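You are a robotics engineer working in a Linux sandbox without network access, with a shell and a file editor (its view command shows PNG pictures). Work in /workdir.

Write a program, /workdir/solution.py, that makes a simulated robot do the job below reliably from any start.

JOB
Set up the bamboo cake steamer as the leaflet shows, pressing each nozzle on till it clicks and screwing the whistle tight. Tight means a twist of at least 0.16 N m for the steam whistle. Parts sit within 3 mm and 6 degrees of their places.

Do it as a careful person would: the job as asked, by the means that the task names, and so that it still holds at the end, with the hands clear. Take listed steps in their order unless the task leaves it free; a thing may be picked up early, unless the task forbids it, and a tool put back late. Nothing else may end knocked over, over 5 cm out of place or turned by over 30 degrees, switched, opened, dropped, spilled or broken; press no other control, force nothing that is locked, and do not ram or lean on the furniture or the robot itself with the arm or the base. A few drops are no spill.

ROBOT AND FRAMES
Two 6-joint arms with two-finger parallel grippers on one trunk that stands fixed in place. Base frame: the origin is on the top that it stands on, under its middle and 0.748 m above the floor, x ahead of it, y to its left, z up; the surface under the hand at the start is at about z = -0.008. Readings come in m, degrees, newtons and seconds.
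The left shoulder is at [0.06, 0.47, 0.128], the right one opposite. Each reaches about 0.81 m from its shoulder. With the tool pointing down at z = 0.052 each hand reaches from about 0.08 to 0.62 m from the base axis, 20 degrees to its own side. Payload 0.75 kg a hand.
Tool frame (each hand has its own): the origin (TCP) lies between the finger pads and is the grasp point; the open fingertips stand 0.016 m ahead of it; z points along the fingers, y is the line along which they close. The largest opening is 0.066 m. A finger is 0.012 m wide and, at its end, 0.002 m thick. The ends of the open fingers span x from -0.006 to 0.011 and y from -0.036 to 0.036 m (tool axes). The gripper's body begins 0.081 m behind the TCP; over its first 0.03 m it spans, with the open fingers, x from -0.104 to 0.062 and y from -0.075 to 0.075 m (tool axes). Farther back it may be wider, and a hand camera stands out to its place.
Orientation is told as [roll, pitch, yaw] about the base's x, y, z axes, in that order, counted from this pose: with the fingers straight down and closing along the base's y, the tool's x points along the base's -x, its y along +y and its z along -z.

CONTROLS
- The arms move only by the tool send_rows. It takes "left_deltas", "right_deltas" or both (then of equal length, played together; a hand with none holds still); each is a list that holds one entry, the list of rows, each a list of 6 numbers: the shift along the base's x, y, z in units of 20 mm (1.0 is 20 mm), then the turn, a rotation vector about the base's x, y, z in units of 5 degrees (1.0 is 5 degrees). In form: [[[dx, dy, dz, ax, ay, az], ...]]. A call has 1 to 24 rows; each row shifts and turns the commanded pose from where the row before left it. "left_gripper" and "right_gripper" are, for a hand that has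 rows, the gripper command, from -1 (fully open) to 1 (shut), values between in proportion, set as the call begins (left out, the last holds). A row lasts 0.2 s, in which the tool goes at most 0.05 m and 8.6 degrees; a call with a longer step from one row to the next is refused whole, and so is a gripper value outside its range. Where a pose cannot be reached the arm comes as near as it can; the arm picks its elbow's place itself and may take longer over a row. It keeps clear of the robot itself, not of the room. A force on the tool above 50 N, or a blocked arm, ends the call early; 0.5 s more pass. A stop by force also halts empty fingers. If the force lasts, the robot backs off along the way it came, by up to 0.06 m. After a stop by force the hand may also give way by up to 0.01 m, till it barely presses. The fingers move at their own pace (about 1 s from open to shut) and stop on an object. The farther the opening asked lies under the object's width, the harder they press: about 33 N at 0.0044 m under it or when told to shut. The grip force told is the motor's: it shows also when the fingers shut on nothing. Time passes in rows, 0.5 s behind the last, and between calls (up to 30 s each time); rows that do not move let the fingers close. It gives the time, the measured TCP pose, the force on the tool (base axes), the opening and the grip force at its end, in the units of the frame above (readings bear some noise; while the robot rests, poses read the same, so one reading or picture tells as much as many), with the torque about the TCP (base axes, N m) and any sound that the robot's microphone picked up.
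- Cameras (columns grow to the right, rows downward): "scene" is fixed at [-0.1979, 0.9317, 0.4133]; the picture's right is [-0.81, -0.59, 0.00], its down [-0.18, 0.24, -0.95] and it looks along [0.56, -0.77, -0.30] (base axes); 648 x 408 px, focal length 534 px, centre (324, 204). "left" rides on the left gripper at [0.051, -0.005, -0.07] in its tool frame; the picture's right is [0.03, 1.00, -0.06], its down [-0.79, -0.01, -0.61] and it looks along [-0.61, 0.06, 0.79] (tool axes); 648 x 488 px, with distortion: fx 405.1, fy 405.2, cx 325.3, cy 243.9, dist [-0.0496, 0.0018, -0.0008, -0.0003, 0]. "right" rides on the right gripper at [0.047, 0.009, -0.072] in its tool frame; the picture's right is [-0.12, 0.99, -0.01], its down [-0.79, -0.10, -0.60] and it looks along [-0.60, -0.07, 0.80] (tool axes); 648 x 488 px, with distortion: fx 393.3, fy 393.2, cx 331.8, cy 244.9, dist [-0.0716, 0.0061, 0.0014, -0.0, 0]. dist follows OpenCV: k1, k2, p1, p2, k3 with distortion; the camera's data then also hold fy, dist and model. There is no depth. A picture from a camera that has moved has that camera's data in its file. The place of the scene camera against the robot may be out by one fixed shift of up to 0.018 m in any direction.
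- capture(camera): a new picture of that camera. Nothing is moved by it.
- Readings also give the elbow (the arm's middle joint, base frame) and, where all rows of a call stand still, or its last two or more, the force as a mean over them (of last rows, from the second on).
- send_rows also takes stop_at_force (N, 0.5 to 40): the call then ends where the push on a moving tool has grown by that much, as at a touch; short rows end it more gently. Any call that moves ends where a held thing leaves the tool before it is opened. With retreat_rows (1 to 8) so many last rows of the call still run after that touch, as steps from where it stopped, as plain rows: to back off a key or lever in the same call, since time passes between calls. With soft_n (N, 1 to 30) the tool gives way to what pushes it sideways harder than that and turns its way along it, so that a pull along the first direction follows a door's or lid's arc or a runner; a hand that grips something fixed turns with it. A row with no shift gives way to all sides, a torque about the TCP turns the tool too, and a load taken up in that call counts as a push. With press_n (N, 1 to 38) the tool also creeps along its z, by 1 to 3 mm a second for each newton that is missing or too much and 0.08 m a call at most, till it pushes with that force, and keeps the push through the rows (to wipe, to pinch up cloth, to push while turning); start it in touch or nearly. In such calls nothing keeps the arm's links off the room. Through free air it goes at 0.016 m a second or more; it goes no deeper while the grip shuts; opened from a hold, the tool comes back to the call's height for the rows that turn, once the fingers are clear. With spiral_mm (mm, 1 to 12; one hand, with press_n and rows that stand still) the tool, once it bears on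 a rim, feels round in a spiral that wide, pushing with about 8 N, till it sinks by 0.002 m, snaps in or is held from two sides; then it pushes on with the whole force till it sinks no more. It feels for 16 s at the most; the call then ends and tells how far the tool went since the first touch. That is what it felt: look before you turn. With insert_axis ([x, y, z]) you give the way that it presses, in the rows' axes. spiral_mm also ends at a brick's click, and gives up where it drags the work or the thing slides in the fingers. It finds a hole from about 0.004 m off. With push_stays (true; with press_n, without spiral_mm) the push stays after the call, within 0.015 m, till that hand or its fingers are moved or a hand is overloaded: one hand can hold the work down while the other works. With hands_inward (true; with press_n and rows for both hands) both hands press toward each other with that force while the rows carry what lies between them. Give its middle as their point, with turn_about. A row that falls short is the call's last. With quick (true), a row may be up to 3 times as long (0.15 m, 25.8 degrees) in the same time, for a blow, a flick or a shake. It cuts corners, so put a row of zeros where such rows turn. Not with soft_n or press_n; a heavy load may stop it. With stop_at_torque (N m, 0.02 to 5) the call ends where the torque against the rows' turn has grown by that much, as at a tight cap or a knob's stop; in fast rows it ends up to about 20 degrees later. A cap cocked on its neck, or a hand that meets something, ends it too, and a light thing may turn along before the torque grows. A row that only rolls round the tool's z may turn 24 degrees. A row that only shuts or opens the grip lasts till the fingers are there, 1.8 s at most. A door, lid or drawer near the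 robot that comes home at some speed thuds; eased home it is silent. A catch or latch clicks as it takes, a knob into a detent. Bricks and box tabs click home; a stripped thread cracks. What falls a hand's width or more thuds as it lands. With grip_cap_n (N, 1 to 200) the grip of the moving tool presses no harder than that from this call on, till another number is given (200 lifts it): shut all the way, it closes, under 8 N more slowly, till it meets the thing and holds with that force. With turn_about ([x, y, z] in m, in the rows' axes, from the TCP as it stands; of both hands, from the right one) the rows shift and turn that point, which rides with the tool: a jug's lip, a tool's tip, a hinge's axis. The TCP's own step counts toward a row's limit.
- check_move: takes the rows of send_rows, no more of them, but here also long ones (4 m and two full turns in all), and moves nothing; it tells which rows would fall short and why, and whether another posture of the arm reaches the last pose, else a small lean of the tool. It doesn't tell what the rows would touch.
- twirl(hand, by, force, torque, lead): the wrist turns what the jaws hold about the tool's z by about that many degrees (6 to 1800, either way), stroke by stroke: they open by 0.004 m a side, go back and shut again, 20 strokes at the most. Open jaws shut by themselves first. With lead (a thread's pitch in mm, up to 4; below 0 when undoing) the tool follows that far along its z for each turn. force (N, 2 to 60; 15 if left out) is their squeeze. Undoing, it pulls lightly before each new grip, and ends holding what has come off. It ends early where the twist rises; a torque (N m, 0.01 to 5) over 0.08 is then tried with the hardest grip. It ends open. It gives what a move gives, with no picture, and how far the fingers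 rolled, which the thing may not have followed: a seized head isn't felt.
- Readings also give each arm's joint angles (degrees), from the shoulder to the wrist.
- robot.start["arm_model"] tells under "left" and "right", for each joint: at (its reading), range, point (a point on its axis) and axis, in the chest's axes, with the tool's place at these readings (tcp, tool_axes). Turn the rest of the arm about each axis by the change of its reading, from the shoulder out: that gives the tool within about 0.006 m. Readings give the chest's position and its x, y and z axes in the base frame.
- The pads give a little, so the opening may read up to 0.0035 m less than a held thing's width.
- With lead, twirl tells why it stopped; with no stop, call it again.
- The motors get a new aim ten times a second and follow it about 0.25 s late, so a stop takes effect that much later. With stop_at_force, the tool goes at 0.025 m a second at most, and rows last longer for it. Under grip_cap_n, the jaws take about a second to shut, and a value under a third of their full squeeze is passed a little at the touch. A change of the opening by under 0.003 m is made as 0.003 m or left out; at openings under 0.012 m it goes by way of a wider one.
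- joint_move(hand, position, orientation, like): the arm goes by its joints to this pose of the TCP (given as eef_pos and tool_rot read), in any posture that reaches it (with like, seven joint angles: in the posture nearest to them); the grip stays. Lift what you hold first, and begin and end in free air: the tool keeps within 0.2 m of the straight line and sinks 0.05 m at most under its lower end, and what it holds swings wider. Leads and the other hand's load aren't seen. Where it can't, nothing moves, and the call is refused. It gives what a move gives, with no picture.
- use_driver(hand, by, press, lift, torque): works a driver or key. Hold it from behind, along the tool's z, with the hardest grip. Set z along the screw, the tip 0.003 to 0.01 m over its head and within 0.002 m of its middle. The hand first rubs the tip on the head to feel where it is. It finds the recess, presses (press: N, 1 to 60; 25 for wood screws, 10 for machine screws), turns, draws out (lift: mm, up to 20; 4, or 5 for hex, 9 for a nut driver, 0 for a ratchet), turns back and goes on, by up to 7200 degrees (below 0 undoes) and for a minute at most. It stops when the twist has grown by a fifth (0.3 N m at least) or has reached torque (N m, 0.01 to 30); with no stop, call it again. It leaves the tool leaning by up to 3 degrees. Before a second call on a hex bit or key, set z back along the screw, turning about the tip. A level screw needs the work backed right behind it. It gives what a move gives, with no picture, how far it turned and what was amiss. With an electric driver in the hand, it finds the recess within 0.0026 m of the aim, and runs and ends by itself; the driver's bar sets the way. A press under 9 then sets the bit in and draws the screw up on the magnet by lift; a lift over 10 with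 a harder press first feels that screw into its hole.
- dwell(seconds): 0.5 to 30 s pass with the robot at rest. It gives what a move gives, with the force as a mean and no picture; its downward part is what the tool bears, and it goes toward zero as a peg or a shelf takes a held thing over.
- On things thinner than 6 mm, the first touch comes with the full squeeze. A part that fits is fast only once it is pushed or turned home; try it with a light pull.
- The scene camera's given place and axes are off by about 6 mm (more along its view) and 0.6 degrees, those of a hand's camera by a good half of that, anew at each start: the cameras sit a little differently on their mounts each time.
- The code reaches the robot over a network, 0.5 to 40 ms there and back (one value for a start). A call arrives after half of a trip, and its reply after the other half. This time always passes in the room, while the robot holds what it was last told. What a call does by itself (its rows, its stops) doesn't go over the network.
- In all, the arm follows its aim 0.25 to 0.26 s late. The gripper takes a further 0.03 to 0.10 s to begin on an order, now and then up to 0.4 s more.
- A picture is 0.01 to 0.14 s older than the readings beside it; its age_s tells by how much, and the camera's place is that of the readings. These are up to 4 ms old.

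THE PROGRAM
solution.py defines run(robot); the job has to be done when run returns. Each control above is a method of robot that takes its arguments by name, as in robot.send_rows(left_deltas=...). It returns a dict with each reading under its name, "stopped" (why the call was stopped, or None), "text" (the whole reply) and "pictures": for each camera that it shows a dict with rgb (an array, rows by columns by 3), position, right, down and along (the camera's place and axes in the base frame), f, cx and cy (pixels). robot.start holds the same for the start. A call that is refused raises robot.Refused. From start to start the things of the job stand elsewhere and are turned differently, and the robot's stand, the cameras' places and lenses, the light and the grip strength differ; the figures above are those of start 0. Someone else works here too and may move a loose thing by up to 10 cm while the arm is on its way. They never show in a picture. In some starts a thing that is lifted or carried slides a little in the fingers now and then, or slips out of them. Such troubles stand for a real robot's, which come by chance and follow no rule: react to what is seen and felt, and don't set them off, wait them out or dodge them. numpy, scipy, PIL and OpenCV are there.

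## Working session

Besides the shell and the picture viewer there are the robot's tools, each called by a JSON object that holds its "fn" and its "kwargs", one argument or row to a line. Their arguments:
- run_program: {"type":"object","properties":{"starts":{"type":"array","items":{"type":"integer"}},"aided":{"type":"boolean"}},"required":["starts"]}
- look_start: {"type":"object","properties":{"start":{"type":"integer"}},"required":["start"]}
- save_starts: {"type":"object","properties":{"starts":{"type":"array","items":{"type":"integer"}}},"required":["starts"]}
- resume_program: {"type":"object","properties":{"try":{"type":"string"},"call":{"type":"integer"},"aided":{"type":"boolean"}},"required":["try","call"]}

Start 0 reads:
time_s: 0.0
left_eef_pos: [0.3788, 0.6464, 0.2202]
left_tool_rot: [-0.9, 2.0, 0.0]
left_contact_force: [0.1, -0.7, 0.2]
left_torque: [0.0, 0.01, 0.02]
left_gripper_width: 0.0661
left_finger_force: 0.1
left_joint angles: [-28.8, 2.4, 0.0, 88.6, -0.2, 91.2, -28.9]
left_elbow: [0.1229, 0.5051, 0.4251]
right_eef_pos: [0.417, -0.3589, 0.2364]
right_tool_rot: [-0.2, 0.7, 0.1]
right_contact_force: [0.6, -0.1, 0.0]
right_torque: [0.0, 0.0, 0.0]
right_gripper_width: 0.0661
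right_finger_force: 0.2
right_joint angles: [17.3, 3.3, 0.0, 84.5, 0.0, 93.0, 17.1]
right_elbow: [0.1329, -0.4469, 0.424]
chest position: [0.0002, 0.0002, 0.1281]
chest axes: [[1.0, 0.0003, 0.0], [-0.0003, 1.0, 0.0], [0.0, 0.0, 1.0]]
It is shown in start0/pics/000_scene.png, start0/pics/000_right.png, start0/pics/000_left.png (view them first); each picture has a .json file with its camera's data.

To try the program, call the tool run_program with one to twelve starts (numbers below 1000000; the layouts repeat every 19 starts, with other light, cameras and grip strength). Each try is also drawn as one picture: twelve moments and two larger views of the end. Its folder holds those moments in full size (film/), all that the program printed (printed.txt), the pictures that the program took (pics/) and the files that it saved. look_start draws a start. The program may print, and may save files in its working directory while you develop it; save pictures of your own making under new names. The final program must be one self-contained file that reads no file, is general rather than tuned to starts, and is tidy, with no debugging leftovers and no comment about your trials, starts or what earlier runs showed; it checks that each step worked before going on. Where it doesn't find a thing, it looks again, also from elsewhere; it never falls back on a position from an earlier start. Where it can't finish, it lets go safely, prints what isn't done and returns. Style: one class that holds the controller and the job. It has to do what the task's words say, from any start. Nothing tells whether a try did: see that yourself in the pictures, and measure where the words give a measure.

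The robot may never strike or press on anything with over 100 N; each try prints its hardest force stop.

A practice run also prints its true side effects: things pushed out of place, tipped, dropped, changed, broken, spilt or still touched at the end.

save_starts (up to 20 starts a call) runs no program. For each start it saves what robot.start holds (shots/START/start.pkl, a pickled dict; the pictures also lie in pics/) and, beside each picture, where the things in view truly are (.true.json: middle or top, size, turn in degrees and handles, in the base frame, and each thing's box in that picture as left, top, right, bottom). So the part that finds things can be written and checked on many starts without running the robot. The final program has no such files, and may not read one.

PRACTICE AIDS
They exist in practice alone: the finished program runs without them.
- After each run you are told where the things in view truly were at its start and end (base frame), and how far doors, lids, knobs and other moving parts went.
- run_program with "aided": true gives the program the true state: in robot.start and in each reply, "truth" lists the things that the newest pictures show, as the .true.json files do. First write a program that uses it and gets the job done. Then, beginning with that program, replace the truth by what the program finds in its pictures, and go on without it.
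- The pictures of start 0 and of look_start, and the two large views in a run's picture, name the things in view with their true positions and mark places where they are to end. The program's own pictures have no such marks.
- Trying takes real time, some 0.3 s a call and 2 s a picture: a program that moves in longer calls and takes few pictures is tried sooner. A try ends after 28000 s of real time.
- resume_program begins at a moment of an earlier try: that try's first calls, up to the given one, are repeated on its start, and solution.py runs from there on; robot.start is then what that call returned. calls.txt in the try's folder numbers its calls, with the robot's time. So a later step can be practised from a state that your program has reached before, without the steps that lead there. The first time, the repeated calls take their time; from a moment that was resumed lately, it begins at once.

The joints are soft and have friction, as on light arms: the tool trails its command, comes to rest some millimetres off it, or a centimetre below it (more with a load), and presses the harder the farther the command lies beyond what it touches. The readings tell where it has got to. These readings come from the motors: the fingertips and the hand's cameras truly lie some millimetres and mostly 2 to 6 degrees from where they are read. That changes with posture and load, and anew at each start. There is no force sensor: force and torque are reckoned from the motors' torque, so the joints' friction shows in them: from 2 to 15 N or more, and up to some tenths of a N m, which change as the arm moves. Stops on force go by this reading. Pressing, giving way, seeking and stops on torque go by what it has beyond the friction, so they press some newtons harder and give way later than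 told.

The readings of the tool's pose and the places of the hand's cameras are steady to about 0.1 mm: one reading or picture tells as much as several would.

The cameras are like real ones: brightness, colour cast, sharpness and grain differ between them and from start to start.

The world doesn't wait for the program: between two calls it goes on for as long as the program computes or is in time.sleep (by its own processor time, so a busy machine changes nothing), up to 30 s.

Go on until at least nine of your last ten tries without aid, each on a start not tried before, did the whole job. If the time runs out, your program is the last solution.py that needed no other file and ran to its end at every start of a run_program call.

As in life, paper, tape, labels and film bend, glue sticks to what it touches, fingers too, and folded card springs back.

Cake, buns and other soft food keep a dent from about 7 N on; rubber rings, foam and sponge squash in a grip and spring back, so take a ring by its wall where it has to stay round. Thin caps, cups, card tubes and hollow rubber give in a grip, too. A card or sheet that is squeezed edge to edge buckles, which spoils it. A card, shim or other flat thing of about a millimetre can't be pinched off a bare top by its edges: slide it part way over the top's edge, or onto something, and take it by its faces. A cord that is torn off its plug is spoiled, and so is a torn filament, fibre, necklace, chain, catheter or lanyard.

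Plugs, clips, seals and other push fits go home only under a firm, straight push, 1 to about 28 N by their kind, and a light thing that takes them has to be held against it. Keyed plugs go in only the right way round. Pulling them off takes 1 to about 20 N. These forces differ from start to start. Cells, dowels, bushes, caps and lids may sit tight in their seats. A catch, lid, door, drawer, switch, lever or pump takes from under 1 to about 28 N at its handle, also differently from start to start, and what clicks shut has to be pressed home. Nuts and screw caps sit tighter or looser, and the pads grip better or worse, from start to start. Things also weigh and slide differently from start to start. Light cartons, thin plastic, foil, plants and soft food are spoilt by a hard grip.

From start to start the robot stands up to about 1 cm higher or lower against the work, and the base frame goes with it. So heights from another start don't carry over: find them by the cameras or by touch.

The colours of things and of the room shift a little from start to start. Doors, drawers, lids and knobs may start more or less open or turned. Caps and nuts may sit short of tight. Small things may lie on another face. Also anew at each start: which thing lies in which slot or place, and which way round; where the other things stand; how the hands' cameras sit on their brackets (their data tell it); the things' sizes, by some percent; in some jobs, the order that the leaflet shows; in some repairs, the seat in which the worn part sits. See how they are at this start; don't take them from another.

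```bash
cd /workdir; ls -laR . | head -50; for f in start0/pics/*.json; do echo $f; cat $f; echo; done; nproc; python3 -c "import cv2, scipy, numpy; print(cv2.__version__, scipy.__version__, numpy.__version__)"
```

```text
.:
total 16
drwxr-xr-x  4 agent agent 4096 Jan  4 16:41 .
drwxr-xr-x 22 root  root  4096 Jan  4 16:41 ..
drwxr-xr-x  2 agent agent 4096 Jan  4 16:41 pics
drwxr-xr-x  3 agent agent 4096 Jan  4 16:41 start0

./pics:
total 8
drwxr-xr-x 2 agent agent 4096 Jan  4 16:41 .
drwxr-xr-x 4 agent agent 4096 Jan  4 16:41 ..

./start0:
total 12
drwxr-xr-x 3 agent agent 4096 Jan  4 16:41 .
drwxr-xr-x 4 agent agent 4096 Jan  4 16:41 ..
drwxr-xr-x 2 agent agent 4096 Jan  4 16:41 pics

./start0/pics:
total 1204
drwxr-xr-x 2 agent agent   4096 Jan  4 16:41 .
drwxr-xr-x 3 agent agent   4096 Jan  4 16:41 ..
-rw-r--r-- 1 agent agent    277 Jan  1  1970 000_left.json
-rw-r--r-- 1 agent agent 342735 Jan  1  1970 000_left.png
-rw-r--r-- 1 agent agent    270 Jan  1  1970 000_right.json
-rw-r--r-- 1 agent agent 438671 Jan  1  1970 000_right.png
-rw-r--r-- 1 agent agent    198 Jan  1  1970 000_scene.json
-rw-r--r-- 1 agent agent 423768 Jan  1  1970 000_scene.png
start0/pics/000_left.json
{"position": [0.3306, 0.643, 0.2912], "right": [-0.0264, 0.9987, 0.042], "down": [0.8118, -0.0032, 0.5839], "along": [0.5834, 0.0495, -0.8107], "f": 405.1, "cx": 325.3, "cy": 243.9, "fy": 405.2, "dist": [-0.0496, 0.0018, -0.0008, -0.0003, 0], "model": "radial", "age_s": 0.048}
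start0/pics/000_right.json
{"position": [0.3707, -0.3496, 0.3082], "right": [0.122, 0.9926, 0.0027], "down": [0.801, -0.1, 0.5902], "along": [0.586, -0.0698, -0.8073], "f": 393.3, "cx": 331.8, "cy": 244.9, "fy": 393.2, "dist": [-0.0716, 0.0061, 0.0014, -0.0, 0], "model": "radial", "age_s": 0.025}
start0/pics/000_scene.json
{"position": [-0.1979, 0.9317, 0.4133], "right": [-0.808, -0.5892, 0.0], "down": [-0.1764, 0.2419, -0.9541], "along": [0.5621, -0.771, -0.2994], "f": 534.0, "cx": 324.0, "cy": 204.0, "age_s": 0.079}
2
4.12.0 1.16.1 2.3.5
```

View /workdir/start0/pics/000_scene.png

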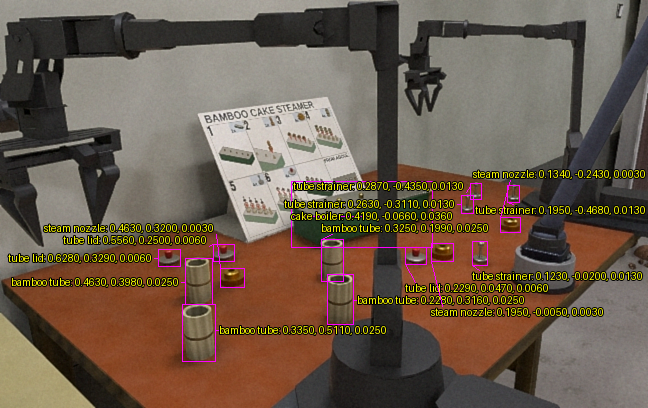

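View /workdir/start0/pics/000_right.png

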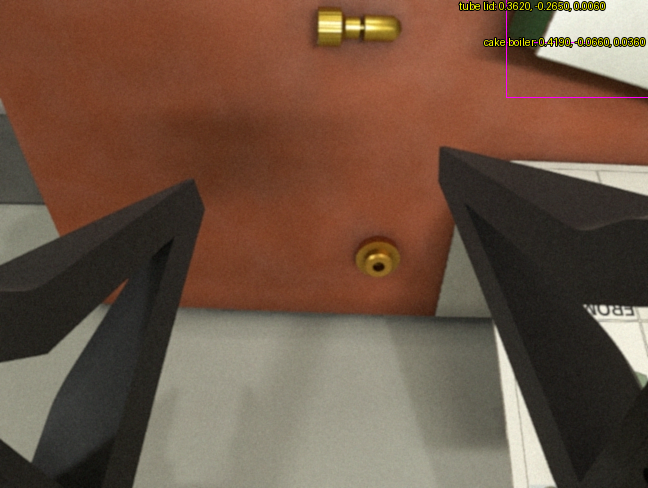

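View /workdir/start0/pics/000_left.png

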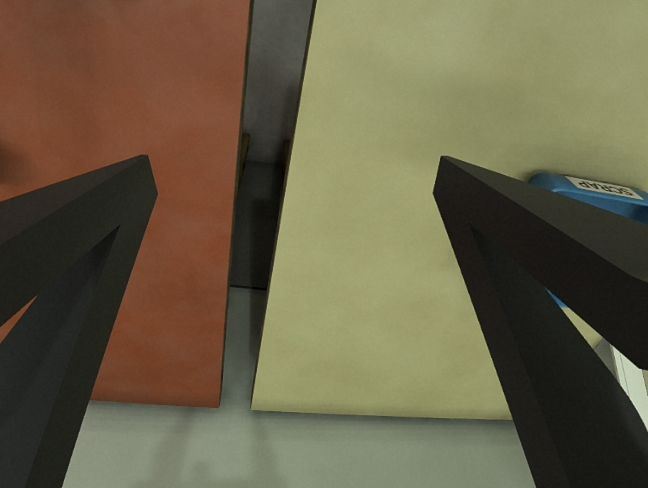

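{"fn": "save_starts", "kwargs": {
  "starts": [0,1,2,3,4,5,6,7,8,9,10,11,12,13,14,15,16,17,18,19]
}}

```text
shots/0: start.pkl, pics/000_scene.true.json, pics/000_right.true.json, pics/000_left.true.json
shots/1: start.pkl, pics/000_scene.true.json, pics/000_right.true.json, pics/000_left.true.json
shots/2: start.pkl, pics/000_scene.true.json, pics/000_right.true.json, pics/000_left.true.json
shots/3: start.pkl, pics/000_scene.true.json, pics/000_right.true.json, pics/000_left.true.json
shots/4: start.pkl, pics/000_scene.true.json, pics/000_right.true.json, pics/000_left.true.json
shots/5: start.pkl, pics/000_scene.true.json, pics/000_right.true.json, pics/000_left.true.json
shots/6: start.pkl, pics/000_scene.true.json, pics/000_right.true.json, pics/000_left.true.json
shots/7: start.pkl, pics/000_scene.true.json, pics/000_right.true.json, pics/000_left.true.json
shots/8: start.pkl, pics/000_scene.true.json, pics/000_right.true.json, pics/000_left.true.json
shots/9: start.pkl, pics/000_scene.true.json, pics/000_right.true.json, pics/000_left.true.json
shots/10: start.pkl, pics/000_scene.true.json, pics/000_right.true.json, pics/000_left.true.json
shots/11: start.pkl, pics/000_scene.true.json, pics/000_right.true.json, pics/000_left.true.json
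shots/12: start.pkl, pics/000_scene.true.json, pics/000_right.true.json, pics/000_left.true.json
shots/13: start.pkl, pics/000_scene.true.json, pics/000_right.true.json, pics/000_left.true.json
shots/14: start.pkl, pics/000_scene.true.json, pics/000_right.true.json, pics/000_left.true.json
shots/15: start.pkl, pics/000_scene.true.json, pics/000_right.true.json, pics/000_left.true.json
shots/16: start.pkl, pics/000_scene.true.json, pics/000_right.true.json, pics/000_left.true.json
shots/17: start.pkl, pics/000_scene.true.json, pics/000_right.true.json, pics/000_left.true.json
shots/18: start.pkl, pics/000_scene.true.json, pics/000_right.true.json, pics/000_left.true.json
shots/19: start.pkl, pics/000_scene.true.json, pics/000_right.true.json, pics/000_left.true.json
```

```bash
cd /workdir; ls -R shots/0; cat shots/0/pics/*.true.json; python3 -c "
import pickle
d=pickle.load(open('shots/0/start.pkl','rb'))
for k,v in d.items():
    if k=='pictures':
        for c,p in v.items(): print(c,{a:(b if a!='rgb' else b.shape) for a,b in p.items()})
    else: print(k,':',v)
"; pip list 2>/dev/null; which gcc g++ cc clang; free -g
```

```text
shots/0:
pics
start.pkl

shots/0/pics:
000_left.json
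000_left.png
000_left.true.json
000_right.json
000_right.png
000_right.true.json
000_scene.json
000_scene.png
000_scene.true.json
{"time_s": 0.0, "things": [{"name": "cake boiler", "centre": [0.419, -0.066, 0.036], "size": [0.328, 0.114, 0.088], "yaw": 72.0, "tilt": 0, "foot_top_z": [-0.008, 0.08]}, {"name": "bamboo tube", "centre": [0.463, 0.398, 0.025], "size": [0.039, 0.039, 0.067], "yaw": 150.0, "tilt": 0, "foot_top_z": [-0.008, 0.059]}, {"name": "tube strainer", "centre": [0.195, -0.468, 0.013], "size": [0.028, 0.028, 0.042], "yaw": -14.0, "tilt": 0, "foot_top_z": [-0.008, 0.034]}, {"name": "tube lid", "centre": [0.556, 0.25, 0.006], "size": [0.041, 0.041, 0.028], "yaw": -112.0, "tilt": 0, "foot_top_z": [-0.008, 0.02]}, {"name": "bamboo tube", "centre": [0.228, 0.316, 0.025], "size": [0.039, 0.039, 0.067], "yaw": -1.0, "tilt": 0, "foot_top_z": [-0.008, 0.059]}, {"name": "tube strainer", "centre": [0.263, -0.311, 0.013], "size": [0.028, 0.028, 0.042], "yaw": -42.0, "tilt": 0, "foot_top_z": [-0.008, 0.034]}, {"name": "tube lid", "centre": [0.628, 0.329, 0.006], "size": [0.041, 0.041, 0.028], "yaw": -24.0, "tilt": 0, "foot_top_z": [-0.008, 0.02]}, {"name": "bamboo tube", "centre": [0.325, 0.199, 0.025], "size": [0.039, 0.039, 0.067], "yaw": -71.0, "tilt": 0, "foot_top_z": [-0.008, 0.059]}, {"name": "tube strainer", "centre": [0.287, -0.435, 0.013], "size": [0.028, 0.028, 0.042], "yaw": 30.0, "tilt": 0, "foot_top_z": [-0.008, 0.034]}, {"name": "tube lid", "centre": [0.362, -0.265, 0.006], "size": [0.041, 0.041, 0.028], "yaw": 145.0, "tilt": 0, "foot_top_z": [-0.008, 0.02]}, {"name": "bamboo tube", "centre": [0.335, 0.511, 0.025], "size": [0.039, 0.039, 0.067], "yaw": -152.0, "tilt": 0, "foot_top_z": [-0.008, 0.059]}, {"name": "tube strainer", "centre": [0.123, -0.02, 0.013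], "size": [0.028, 0.028, 0.042], "yaw": 17.0, "tilt": 0, "foot_top_z": [-0.008, 0.034]}, {"name": "tube lid", "centre": [0.229, 0.047, 0.006], "size": [0.041, 0.041, 0.028], "yaw": -167.0, "tilt": 0, "foot_top_z": [-0.008, 0.02]}, {"name": "steam nozzle", "centre": [0.195, -0.005, 0.003], "size": [0.044, 0.044, 0.023], "yaw": -177.0, "tilt": 0, "foot_top_z": [-0.008, 0.015]}, {"name": "steam nozzle", "centre": [0.134, -0.243, 0.003], "size": [0.044, 0.044, 0.023], "yaw": 115.0, "tilt": 0, "foot_top_z": [-0.008, 0.015]}, {"name": "steam nozzle", "centre": [0.463, 0.32, 0.003], "size": [0.044, 0.044, 0.023], "yaw": 30.0, "tilt": 0, "foot_top_z": [-0.008, 0.015]}]}{"time_s": 0.0, "things": [{"name": "cake boiler", "centre": [0.419, -0.066, 0.036], "size": [0.328, 0.114, 0.088], "yaw": 72.0, "tilt": 0, "foot_top_z": [-0.008, 0.08], "box": [506, -16, 673, 97]}, {"name": "bamboo tube", "centre": [0.463, 0.398, 0.025], "size": [0.039, 0.039, 0.067], "yaw": 150.0, "tilt": 0, "foot_top_z": [-0.008, 0.059]}, {"name": "tube strainer", "centre": [0.195, -0.468, 0.013], "size": [0.028, 0.028, 0.042], "yaw": -14.0, "tilt": 0, "foot_top_z": [-0.008, 0.034]}, {"name": "tube lid", "centre": [0.556, 0.25, 0.006], "size": [0.041, 0.041, 0.028], "yaw": -112.0, "tilt": 0, "foot_top_z": [-0.008, 0.02]}, {"name": "bamboo tube", "centre": [0.228, 0.316, 0.025], "size": [0.039, 0.039, 0.067], "yaw": -1.0, "tilt": 0, "foot_top_z": [-0.008, 0.059]}, {"name": "tube strainer", "centre": [0.263, -0.311, 0.013], "size": [0.028, 0.028, 0.042], "yaw": -42.0, "tilt": 0, "foot_top_z": [-0.008, 0.034]}, {"name": "tube lid", "centre": [0.628, 0.329, 0.006], "size": [0.041, 0.041, 0.028], "yaw": -24.0, "tilt": 0, "foot_top_z": [-0.008, 0.02]}, {"name": "bamboo tube", "centre": [0.325, 0.199, 0.025], "size":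 [0.039, 0.039, 0.067], "yaw": -71.0, "tilt": 0, "foot_top_z": [-0.008, 0.059]}, {"name": "tube strainer", "centre": [0.287, -0.435, 0.013], "size": [0.028, 0.028, 0.042], "yaw": 30.0, "tilt": 0, "foot_top_z": [-0.008, 0.034]}, {"name": "tube lid", "centre": [0.362, -0.265, 0.006], "size": [0.041, 0.041, 0.028], "yaw": 145.0, "tilt": 0, "foot_top_z": [-0.008, 0.02], "box": [459, -18, 475, -16]}, {"name": "bamboo tube", "centre": [0.335, 0.511, 0.025], "size": [0.039, 0.039, 0.067], "yaw": -152.0, "tilt": 0, "foot_top_z": [-0.008, 0.059]}, {"name": "tube strainer", "centre": [0.123, -0.02, 0.013], "size": [0.028, 0.028, 0.042], "yaw": 17.0, "tilt": 0, "foot_top_z": [-0.008, 0.034]}, {"name": "tube lid", "centre": [0.229, 0.047, 0.006], "size": [0.041, 0.041, 0.028], "yaw": -167.0, "tilt": 0, "foot_top_z": [-0.008, 0.02]}, {"name": "steam nozzle", "centre": [0.195, -0.005, 0.003], "size": [0.044, 0.044, 0.023], "yaw": -177.0, "tilt": 0, "foot_top_z": [-0.008, 0.015]}, {"name": "steam nozzle", "centre": [0.134, -0.243, 0.003], "size": [0.044, 0.044, 0.023], "yaw": 115.0, "tilt": 0, "foot_top_z": [-0.008, 0.015]}, {"name": "steam nozzle", "centre": [0.463, 0.32, 0.003], "size": [0.044, 0.044, 0.023], "yaw": 30.0, "tilt": 0, "foot_top_z": [-0.008, 0.015]}]}{"time_s": 0.0, "things": [{"name": "cake boiler", "centre": [0.419, -0.066, 0.036], "size": [0.328, 0.114, 0.088], "yaw": 72.0, "tilt": 0, "foot_top_z": [-0.008, 0.08], "box": [291, 181, 432, 247]}, {"name": "bamboo tube", "centre": [0.463, 0.398, 0.025], "size": [0.039, 0.039, 0.067], "yaw": 150.0, "tilt": 0, "foot_top_z": [-0.008, 0.059], "box": [185, 258, 212, 304]}, {"name": "tube strainer", "centre": [0.195, -0.468, 0.013], "size": [0.028, 0.028, 0.042], "yaw": -14.0, "tilt": 0, "foot_top_z": [-0.008, 0.034], "box": [507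, 185, 519, 202]}, {"name": "tube lid", "centre": [0.556, 0.25, 0.006], "size": [0.041, 0.041, 0.028], "yaw": -112.0, "tilt": 0, "foot_top_z": [-0.008, 0.02], "box": [213, 244, 234, 261]}, {"name": "bamboo tube", "centre": [0.228, 0.316, 0.025], "size": [0.039, 0.039, 0.067], "yaw": -1.0, "tilt": 0, "foot_top_z": [-0.008, 0.059], "box": [327, 274, 353, 324]}, {"name": "tube strainer", "centre": [0.263, -0.311, 0.013], "size": [0.028, 0.028, 0.042], "yaw": -42.0, "tilt": 0, "foot_top_z": [-0.008, 0.034], "box": [461, 195, 473, 213]}, {"name": "tube lid", "centre": [0.628, 0.329, 0.006], "size": [0.041, 0.041, 0.028], "yaw": -24.0, "tilt": 0, "foot_top_z": [-0.008, 0.02], "box": [158, 249, 180, 266]}, {"name": "bamboo tube", "centre": [0.325, 0.199, 0.025], "size": [0.039, 0.039, 0.067], "yaw": -71.0, "tilt": 0, "foot_top_z": [-0.008, 0.059], "box": [321, 239, 343, 281]}, {"name": "tube strainer", "centre": [0.287, -0.435, 0.013], "size": [0.028, 0.028, 0.042], "yaw": 30.0, "tilt": 0, "foot_top_z": [-0.008, 0.034], "box": [470, 183, 481, 199]}, {"name": "tube lid", "centre": [0.362, -0.265, 0.006], "size": [0.041, 0.041, 0.028], "yaw": 145.0, "tilt": 0, "foot_top_z": [-0.008, 0.02]}, {"name": "bamboo tube", "centre": [0.335, 0.511, 0.025], "size": [0.039, 0.039, 0.067], "yaw": -152.0, "tilt": 0, "foot_top_z": [-0.008, 0.059], "box": [182, 304, 215, 361]}, {"name": "tube strainer", "centre": [0.123, -0.02, 0.013], "size": [0.028, 0.028, 0.042], "yaw": 17.0, "tilt": 0, "foot_top_z": [-0.008, 0.034], "box": [472, 241, 487, 265]}, {"name": "tube lid", "centre": [0.229, 0.047, 0.006], "size": [0.041, 0.041, 0.028], "yaw": -167.0, "tilt": 0, "foot_top_z": [-0.008, 0.02], "box": [405, 247, 426, 264]}, {"name": "steam nozzle", "centre": [0.195, -0.005, 0.003], "size": [0.044, 0.044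, 0.023], "yaw": -177.0, "tilt": 0, "foot_top_z": [-0.008, 0.015], "box": [431, 243, 453, 261]}, {"name": "steam nozzle", "centre": [0.134, -0.243, 0.003], "size": [0.044, 0.044, 0.023], "yaw": 115.0, "tilt": 0, "foot_top_z": [-0.008, 0.015], "box": [500, 217, 520, 232]}, {"name": "steam nozzle", "centre": [0.463, 0.32, 0.003], "size": [0.044, 0.044, 0.023], "yaw": 30.0, "tilt": 0, "foot_top_z": [-0.008, 0.015], "box": [220, 268, 244, 287]}]}stopped : None
text : time_s: 0.0
left_eef_pos: [0.3788, 0.6464, 0.2202]
left_tool_rot: [-0.9, 2.0, 0.0]
left_contact_force: [0.1, -0.7, 0.2]
left_torque: [0.0, 0.01, 0.02]
left_gripper_width: 0.0661
left_finger_force: 0.1
left_joint angles: [-28.8, 2.4, 0.0, 88.6, -0.2, 91.2, -28.9]
left_elbow: [0.1229, 0.5051, 0.4251]
right_eef_pos: [0.417, -0.3589, 0.2364]
right_tool_rot: [-0.2, 0.7, 0.1]
right_contact_force: [0.6, -0.1, 0.0]
right_torque: [0.0, 0.0, 0.0]
right_gripper_width: 0.0661
right_finger_force: 0.2
right_joint angles: [17.3, 3.3, 0.0, 84.5, 0.0, 93.0, 17.1]
right_elbow: [0.1329, -0.4469, 0.424]
chest position: [0.0002, 0.0002, 0.1281]
chest axes: [[1.0, 0.0003, 0.0], [-0.0003, 1.0, 0.0], [0.0, 0.0, 1.0]]
time_s : 0.0
left_eef_pos : [0.3788, 0.6464, 0.2202]
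left_tool_rot : [-0.9, 2.0, 0.0]
left_contact_force : [0.1, -0.7, 0.2]
left_torque : [0.0, 0.01, 0.02]
left_gripper_width : 0.0661
left_finger_force : 0.1
left_joint angles : [-28.8, 2.4, 0.0, 88.6, -0.2, 91.2, -28.9]
left_elbow : [0.1229, 0.5051, 0.4251]
right_eef_pos : [0.417, -0.3589, 0.2364]
right_tool_rot : [-0.2, 0.7, 0.1]
right_contact_force : [0.6, -0.1, 0.0]
right_torque : [0.0, 0.0, 0.0]
right_gripper_width : 0.0661
right_finger_force : 0.2
right_joint angles : [17.3, 3.3, 0.0, 84.5, 0.0, 93.0, 17.1]
right_elbow : [0.1329, -0.4469, 0.424]
chest position : [0.0002, 0.0002, 0.1281]
chest axes : [[1.0, 0.0003, 0.0], [-0.0003, 1.0, 0.0], [0.0, 0.0, 1.0]]
scene {'position': array([-0.1979,  0.9317,  0.4133]), 'right': array([-0.808 , -0.5892,  0.    ]), 'down': array([-0.1764,  0.2419, -0.9541]), 'along': array([ 0.5621, -0.771 , -0.2994]), 'f': 534.0, 'cx': 324.0, 'cy': 204.0, 'age_s': 0.079, 'rgb': (408, 648, 3)}
right {'position': array([ 0.3707, -0.3496,  0.3082]), 'right': array([0.122 , 0.9926, 0.0027]), 'down': array([ 0.801 , -0.1   ,  0.5902]), 'along': array([ 0.586 , -0.0698, -0.8073]), 'f': 393.3, 'cx': 331.8, 'cy': 244.9, 'fy': 393.2, 'dist': array([-0.0716,  0.0061,  0.0014, -0.    ,  0.    ]), 'model': 'radial', 'age_s': 0.025, 'rgb': (488, 648, 3)}
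left {'position': array([0.3306, 0.643 , 0.2912]), 'right': array([-0.0264,  0.9987,  0.042 ]), 'down': array([ 0.8118, -0.0032,  0.5839]), 'along': array([ 0.5834,  0.0495, -0.8107]), 'f': 405.1, 'cx': 325.3, 'cy': 243.9, 'fy': 405.2, 'dist': array([-0.0496,  0.0018, -0.0008, -0.0003,  0.    ]), 'model': 'radial', 'age_s': 0.048, 'rgb': (488, 648, 3)}
arm_model : {'left': {'at': [-28.85, 2.4, 0.0, 88.63, -0.17, 91.19, -28.93], 'range': [[-175.0, 175.0], [-104.0, 70.0], [0.0, 0.0], [2.0, 178.0], [-175.0, 175.0], [-105.0, 126.0], [-175.0, 175.0]], 'point': [[0.06, 0.47, -0.048], [0.06, 0.47, 0.0], [0.06, 0.47, 0.0], [0.1231, 0.5048, 0.2973], [0.2983, 0.6013, 0.2937], [0.3859, 0.6495, 0.2918], [0.3822, 0.6478, 0.1872]], 'axis': [[0.0, 0.0, -1.0], [-0.4824, 0.8759, 0.0], [0.0, 0.0, 0.0], [-0.4824, 0.8759, 0.0], [-0.8758, -0.4824, 0.0181], [-0.4824, 0.8759, 0.003], [0.0355, 0.0162, 0.9992]], 'slides': [False, False, False, False, False, False, False], 'tcp': [0.3789, 0.6463, 0.0923], 'tool_axes': [[-0.9994, 0.001, 0.0347], [0.0004, 0.9999, -0.0162], [-0.0347, -0.0162, -0.9993]]}, 'right': {'at': [17.26, 3.27, 0.0, 84.48, -0.01, 93.02, 17.11], 'range': [[-175.0, 175.0], [-104.0, 70.0], [0.0, 0.0], [2.0, 178.0], [-175.0, 175.0], [-105.0, 126.0], [-175.0, 175.0]], 'point': [[0.06, -0.47, -0.048], [0.06, -0.47, 0.0], [0.06, -0.47, 0.0], [0.1331, -0.4473, 0.2962], [0.3239, -0.388, 0.304], [0.4194, -0.3583, 0.3079], [0.418, -0.3587, 0.2032]], 'axis': [[0.0, 0.0, 1.0], [-0.2968, 0.9549, 0.0], [0.0, 0.0, 0.0], [-0.2968, 0.9549, 0.0], [0.9542, 0.2966, 0.0393], [-0.2968, 0.9549, -0.0001], [-0.0127, -0.0041, -0.9999]], 'slides': [False, False, False, False, False, False, False], 'tcp': [0.4169, -0.3591, 0.1082], 'tool_axes': [[-0.9999, -0.002, 0.0119], [-0.002, 1.0, -0.0041], [-0.0119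, -0.0041, -0.9999]]}}
               total        used        free      shared  buff/cache   available
Mem:               3           0           3           0           0           3
Swap:              0           0           0which: no gcc in (/usr/local/sbin:/usr/local/bin:/usr/sbin:/usr/bin:/sbin:/bin)
which: no g++ in (/usr/local/sbin:/usr/local/bin:/usr/sbin:/usr/bin:/sbin:/bin)
which: no cc in (/usr/local/sbin:/usr/local/bin:/usr/sbin:/usr/bin:/sbin:/bin)
which: no clang in (/usr/local/sbin:/usr/local/bin:/usr/sbin:/usr/bin:/sbin:/bin)
```

```bash
cd /workdir; python3 -c "
import pkgutil
print(sorted(m.name for m in pkgutil.iter_modules() if 'site-packages' in str(m.module_finder)))
"; python3 --version; lscpu | head -30; df -h .; mkdir -p my; python3 -c "
import cv2, numpy as np
for k in range(0,20,4):
    ims=[cv2.imread(f'shots/{i}/pics/000_scene.png') for i in range(k,k+4)]
    for i,im in enumerate(ims): cv2.putText(im,str(k+i),(5,20),0,0.7,(0,255,255),2)
    cv2.imwrite(f'my/scenes{k}.png',np.vstack([np.hstack(ims[:2]),np.hstack(ims[2:])]))
im=cv2.imread('shots/0/pics/000_scene.png')
cv2.imwrite('my/z.png',cv2.resize(im[80:370,140:560],None,fx=3.5,fy=3.5,interpolation=cv2.INTER_CUBIC))
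"
```

```text
['OpenGL', 'PIL', 'absl', 'etils', 'fsspec', 'glfw', 'importlib_resources', 'mujoco', 'numpy', 'scipy', 'typing_extensions', 'zipp']
Python 3.13.15
Filesystem      Size  Used Avail Use% Mounted on
/dev/vda        252G  1.4G   80G   2% /bash: lscpu: command not found
```

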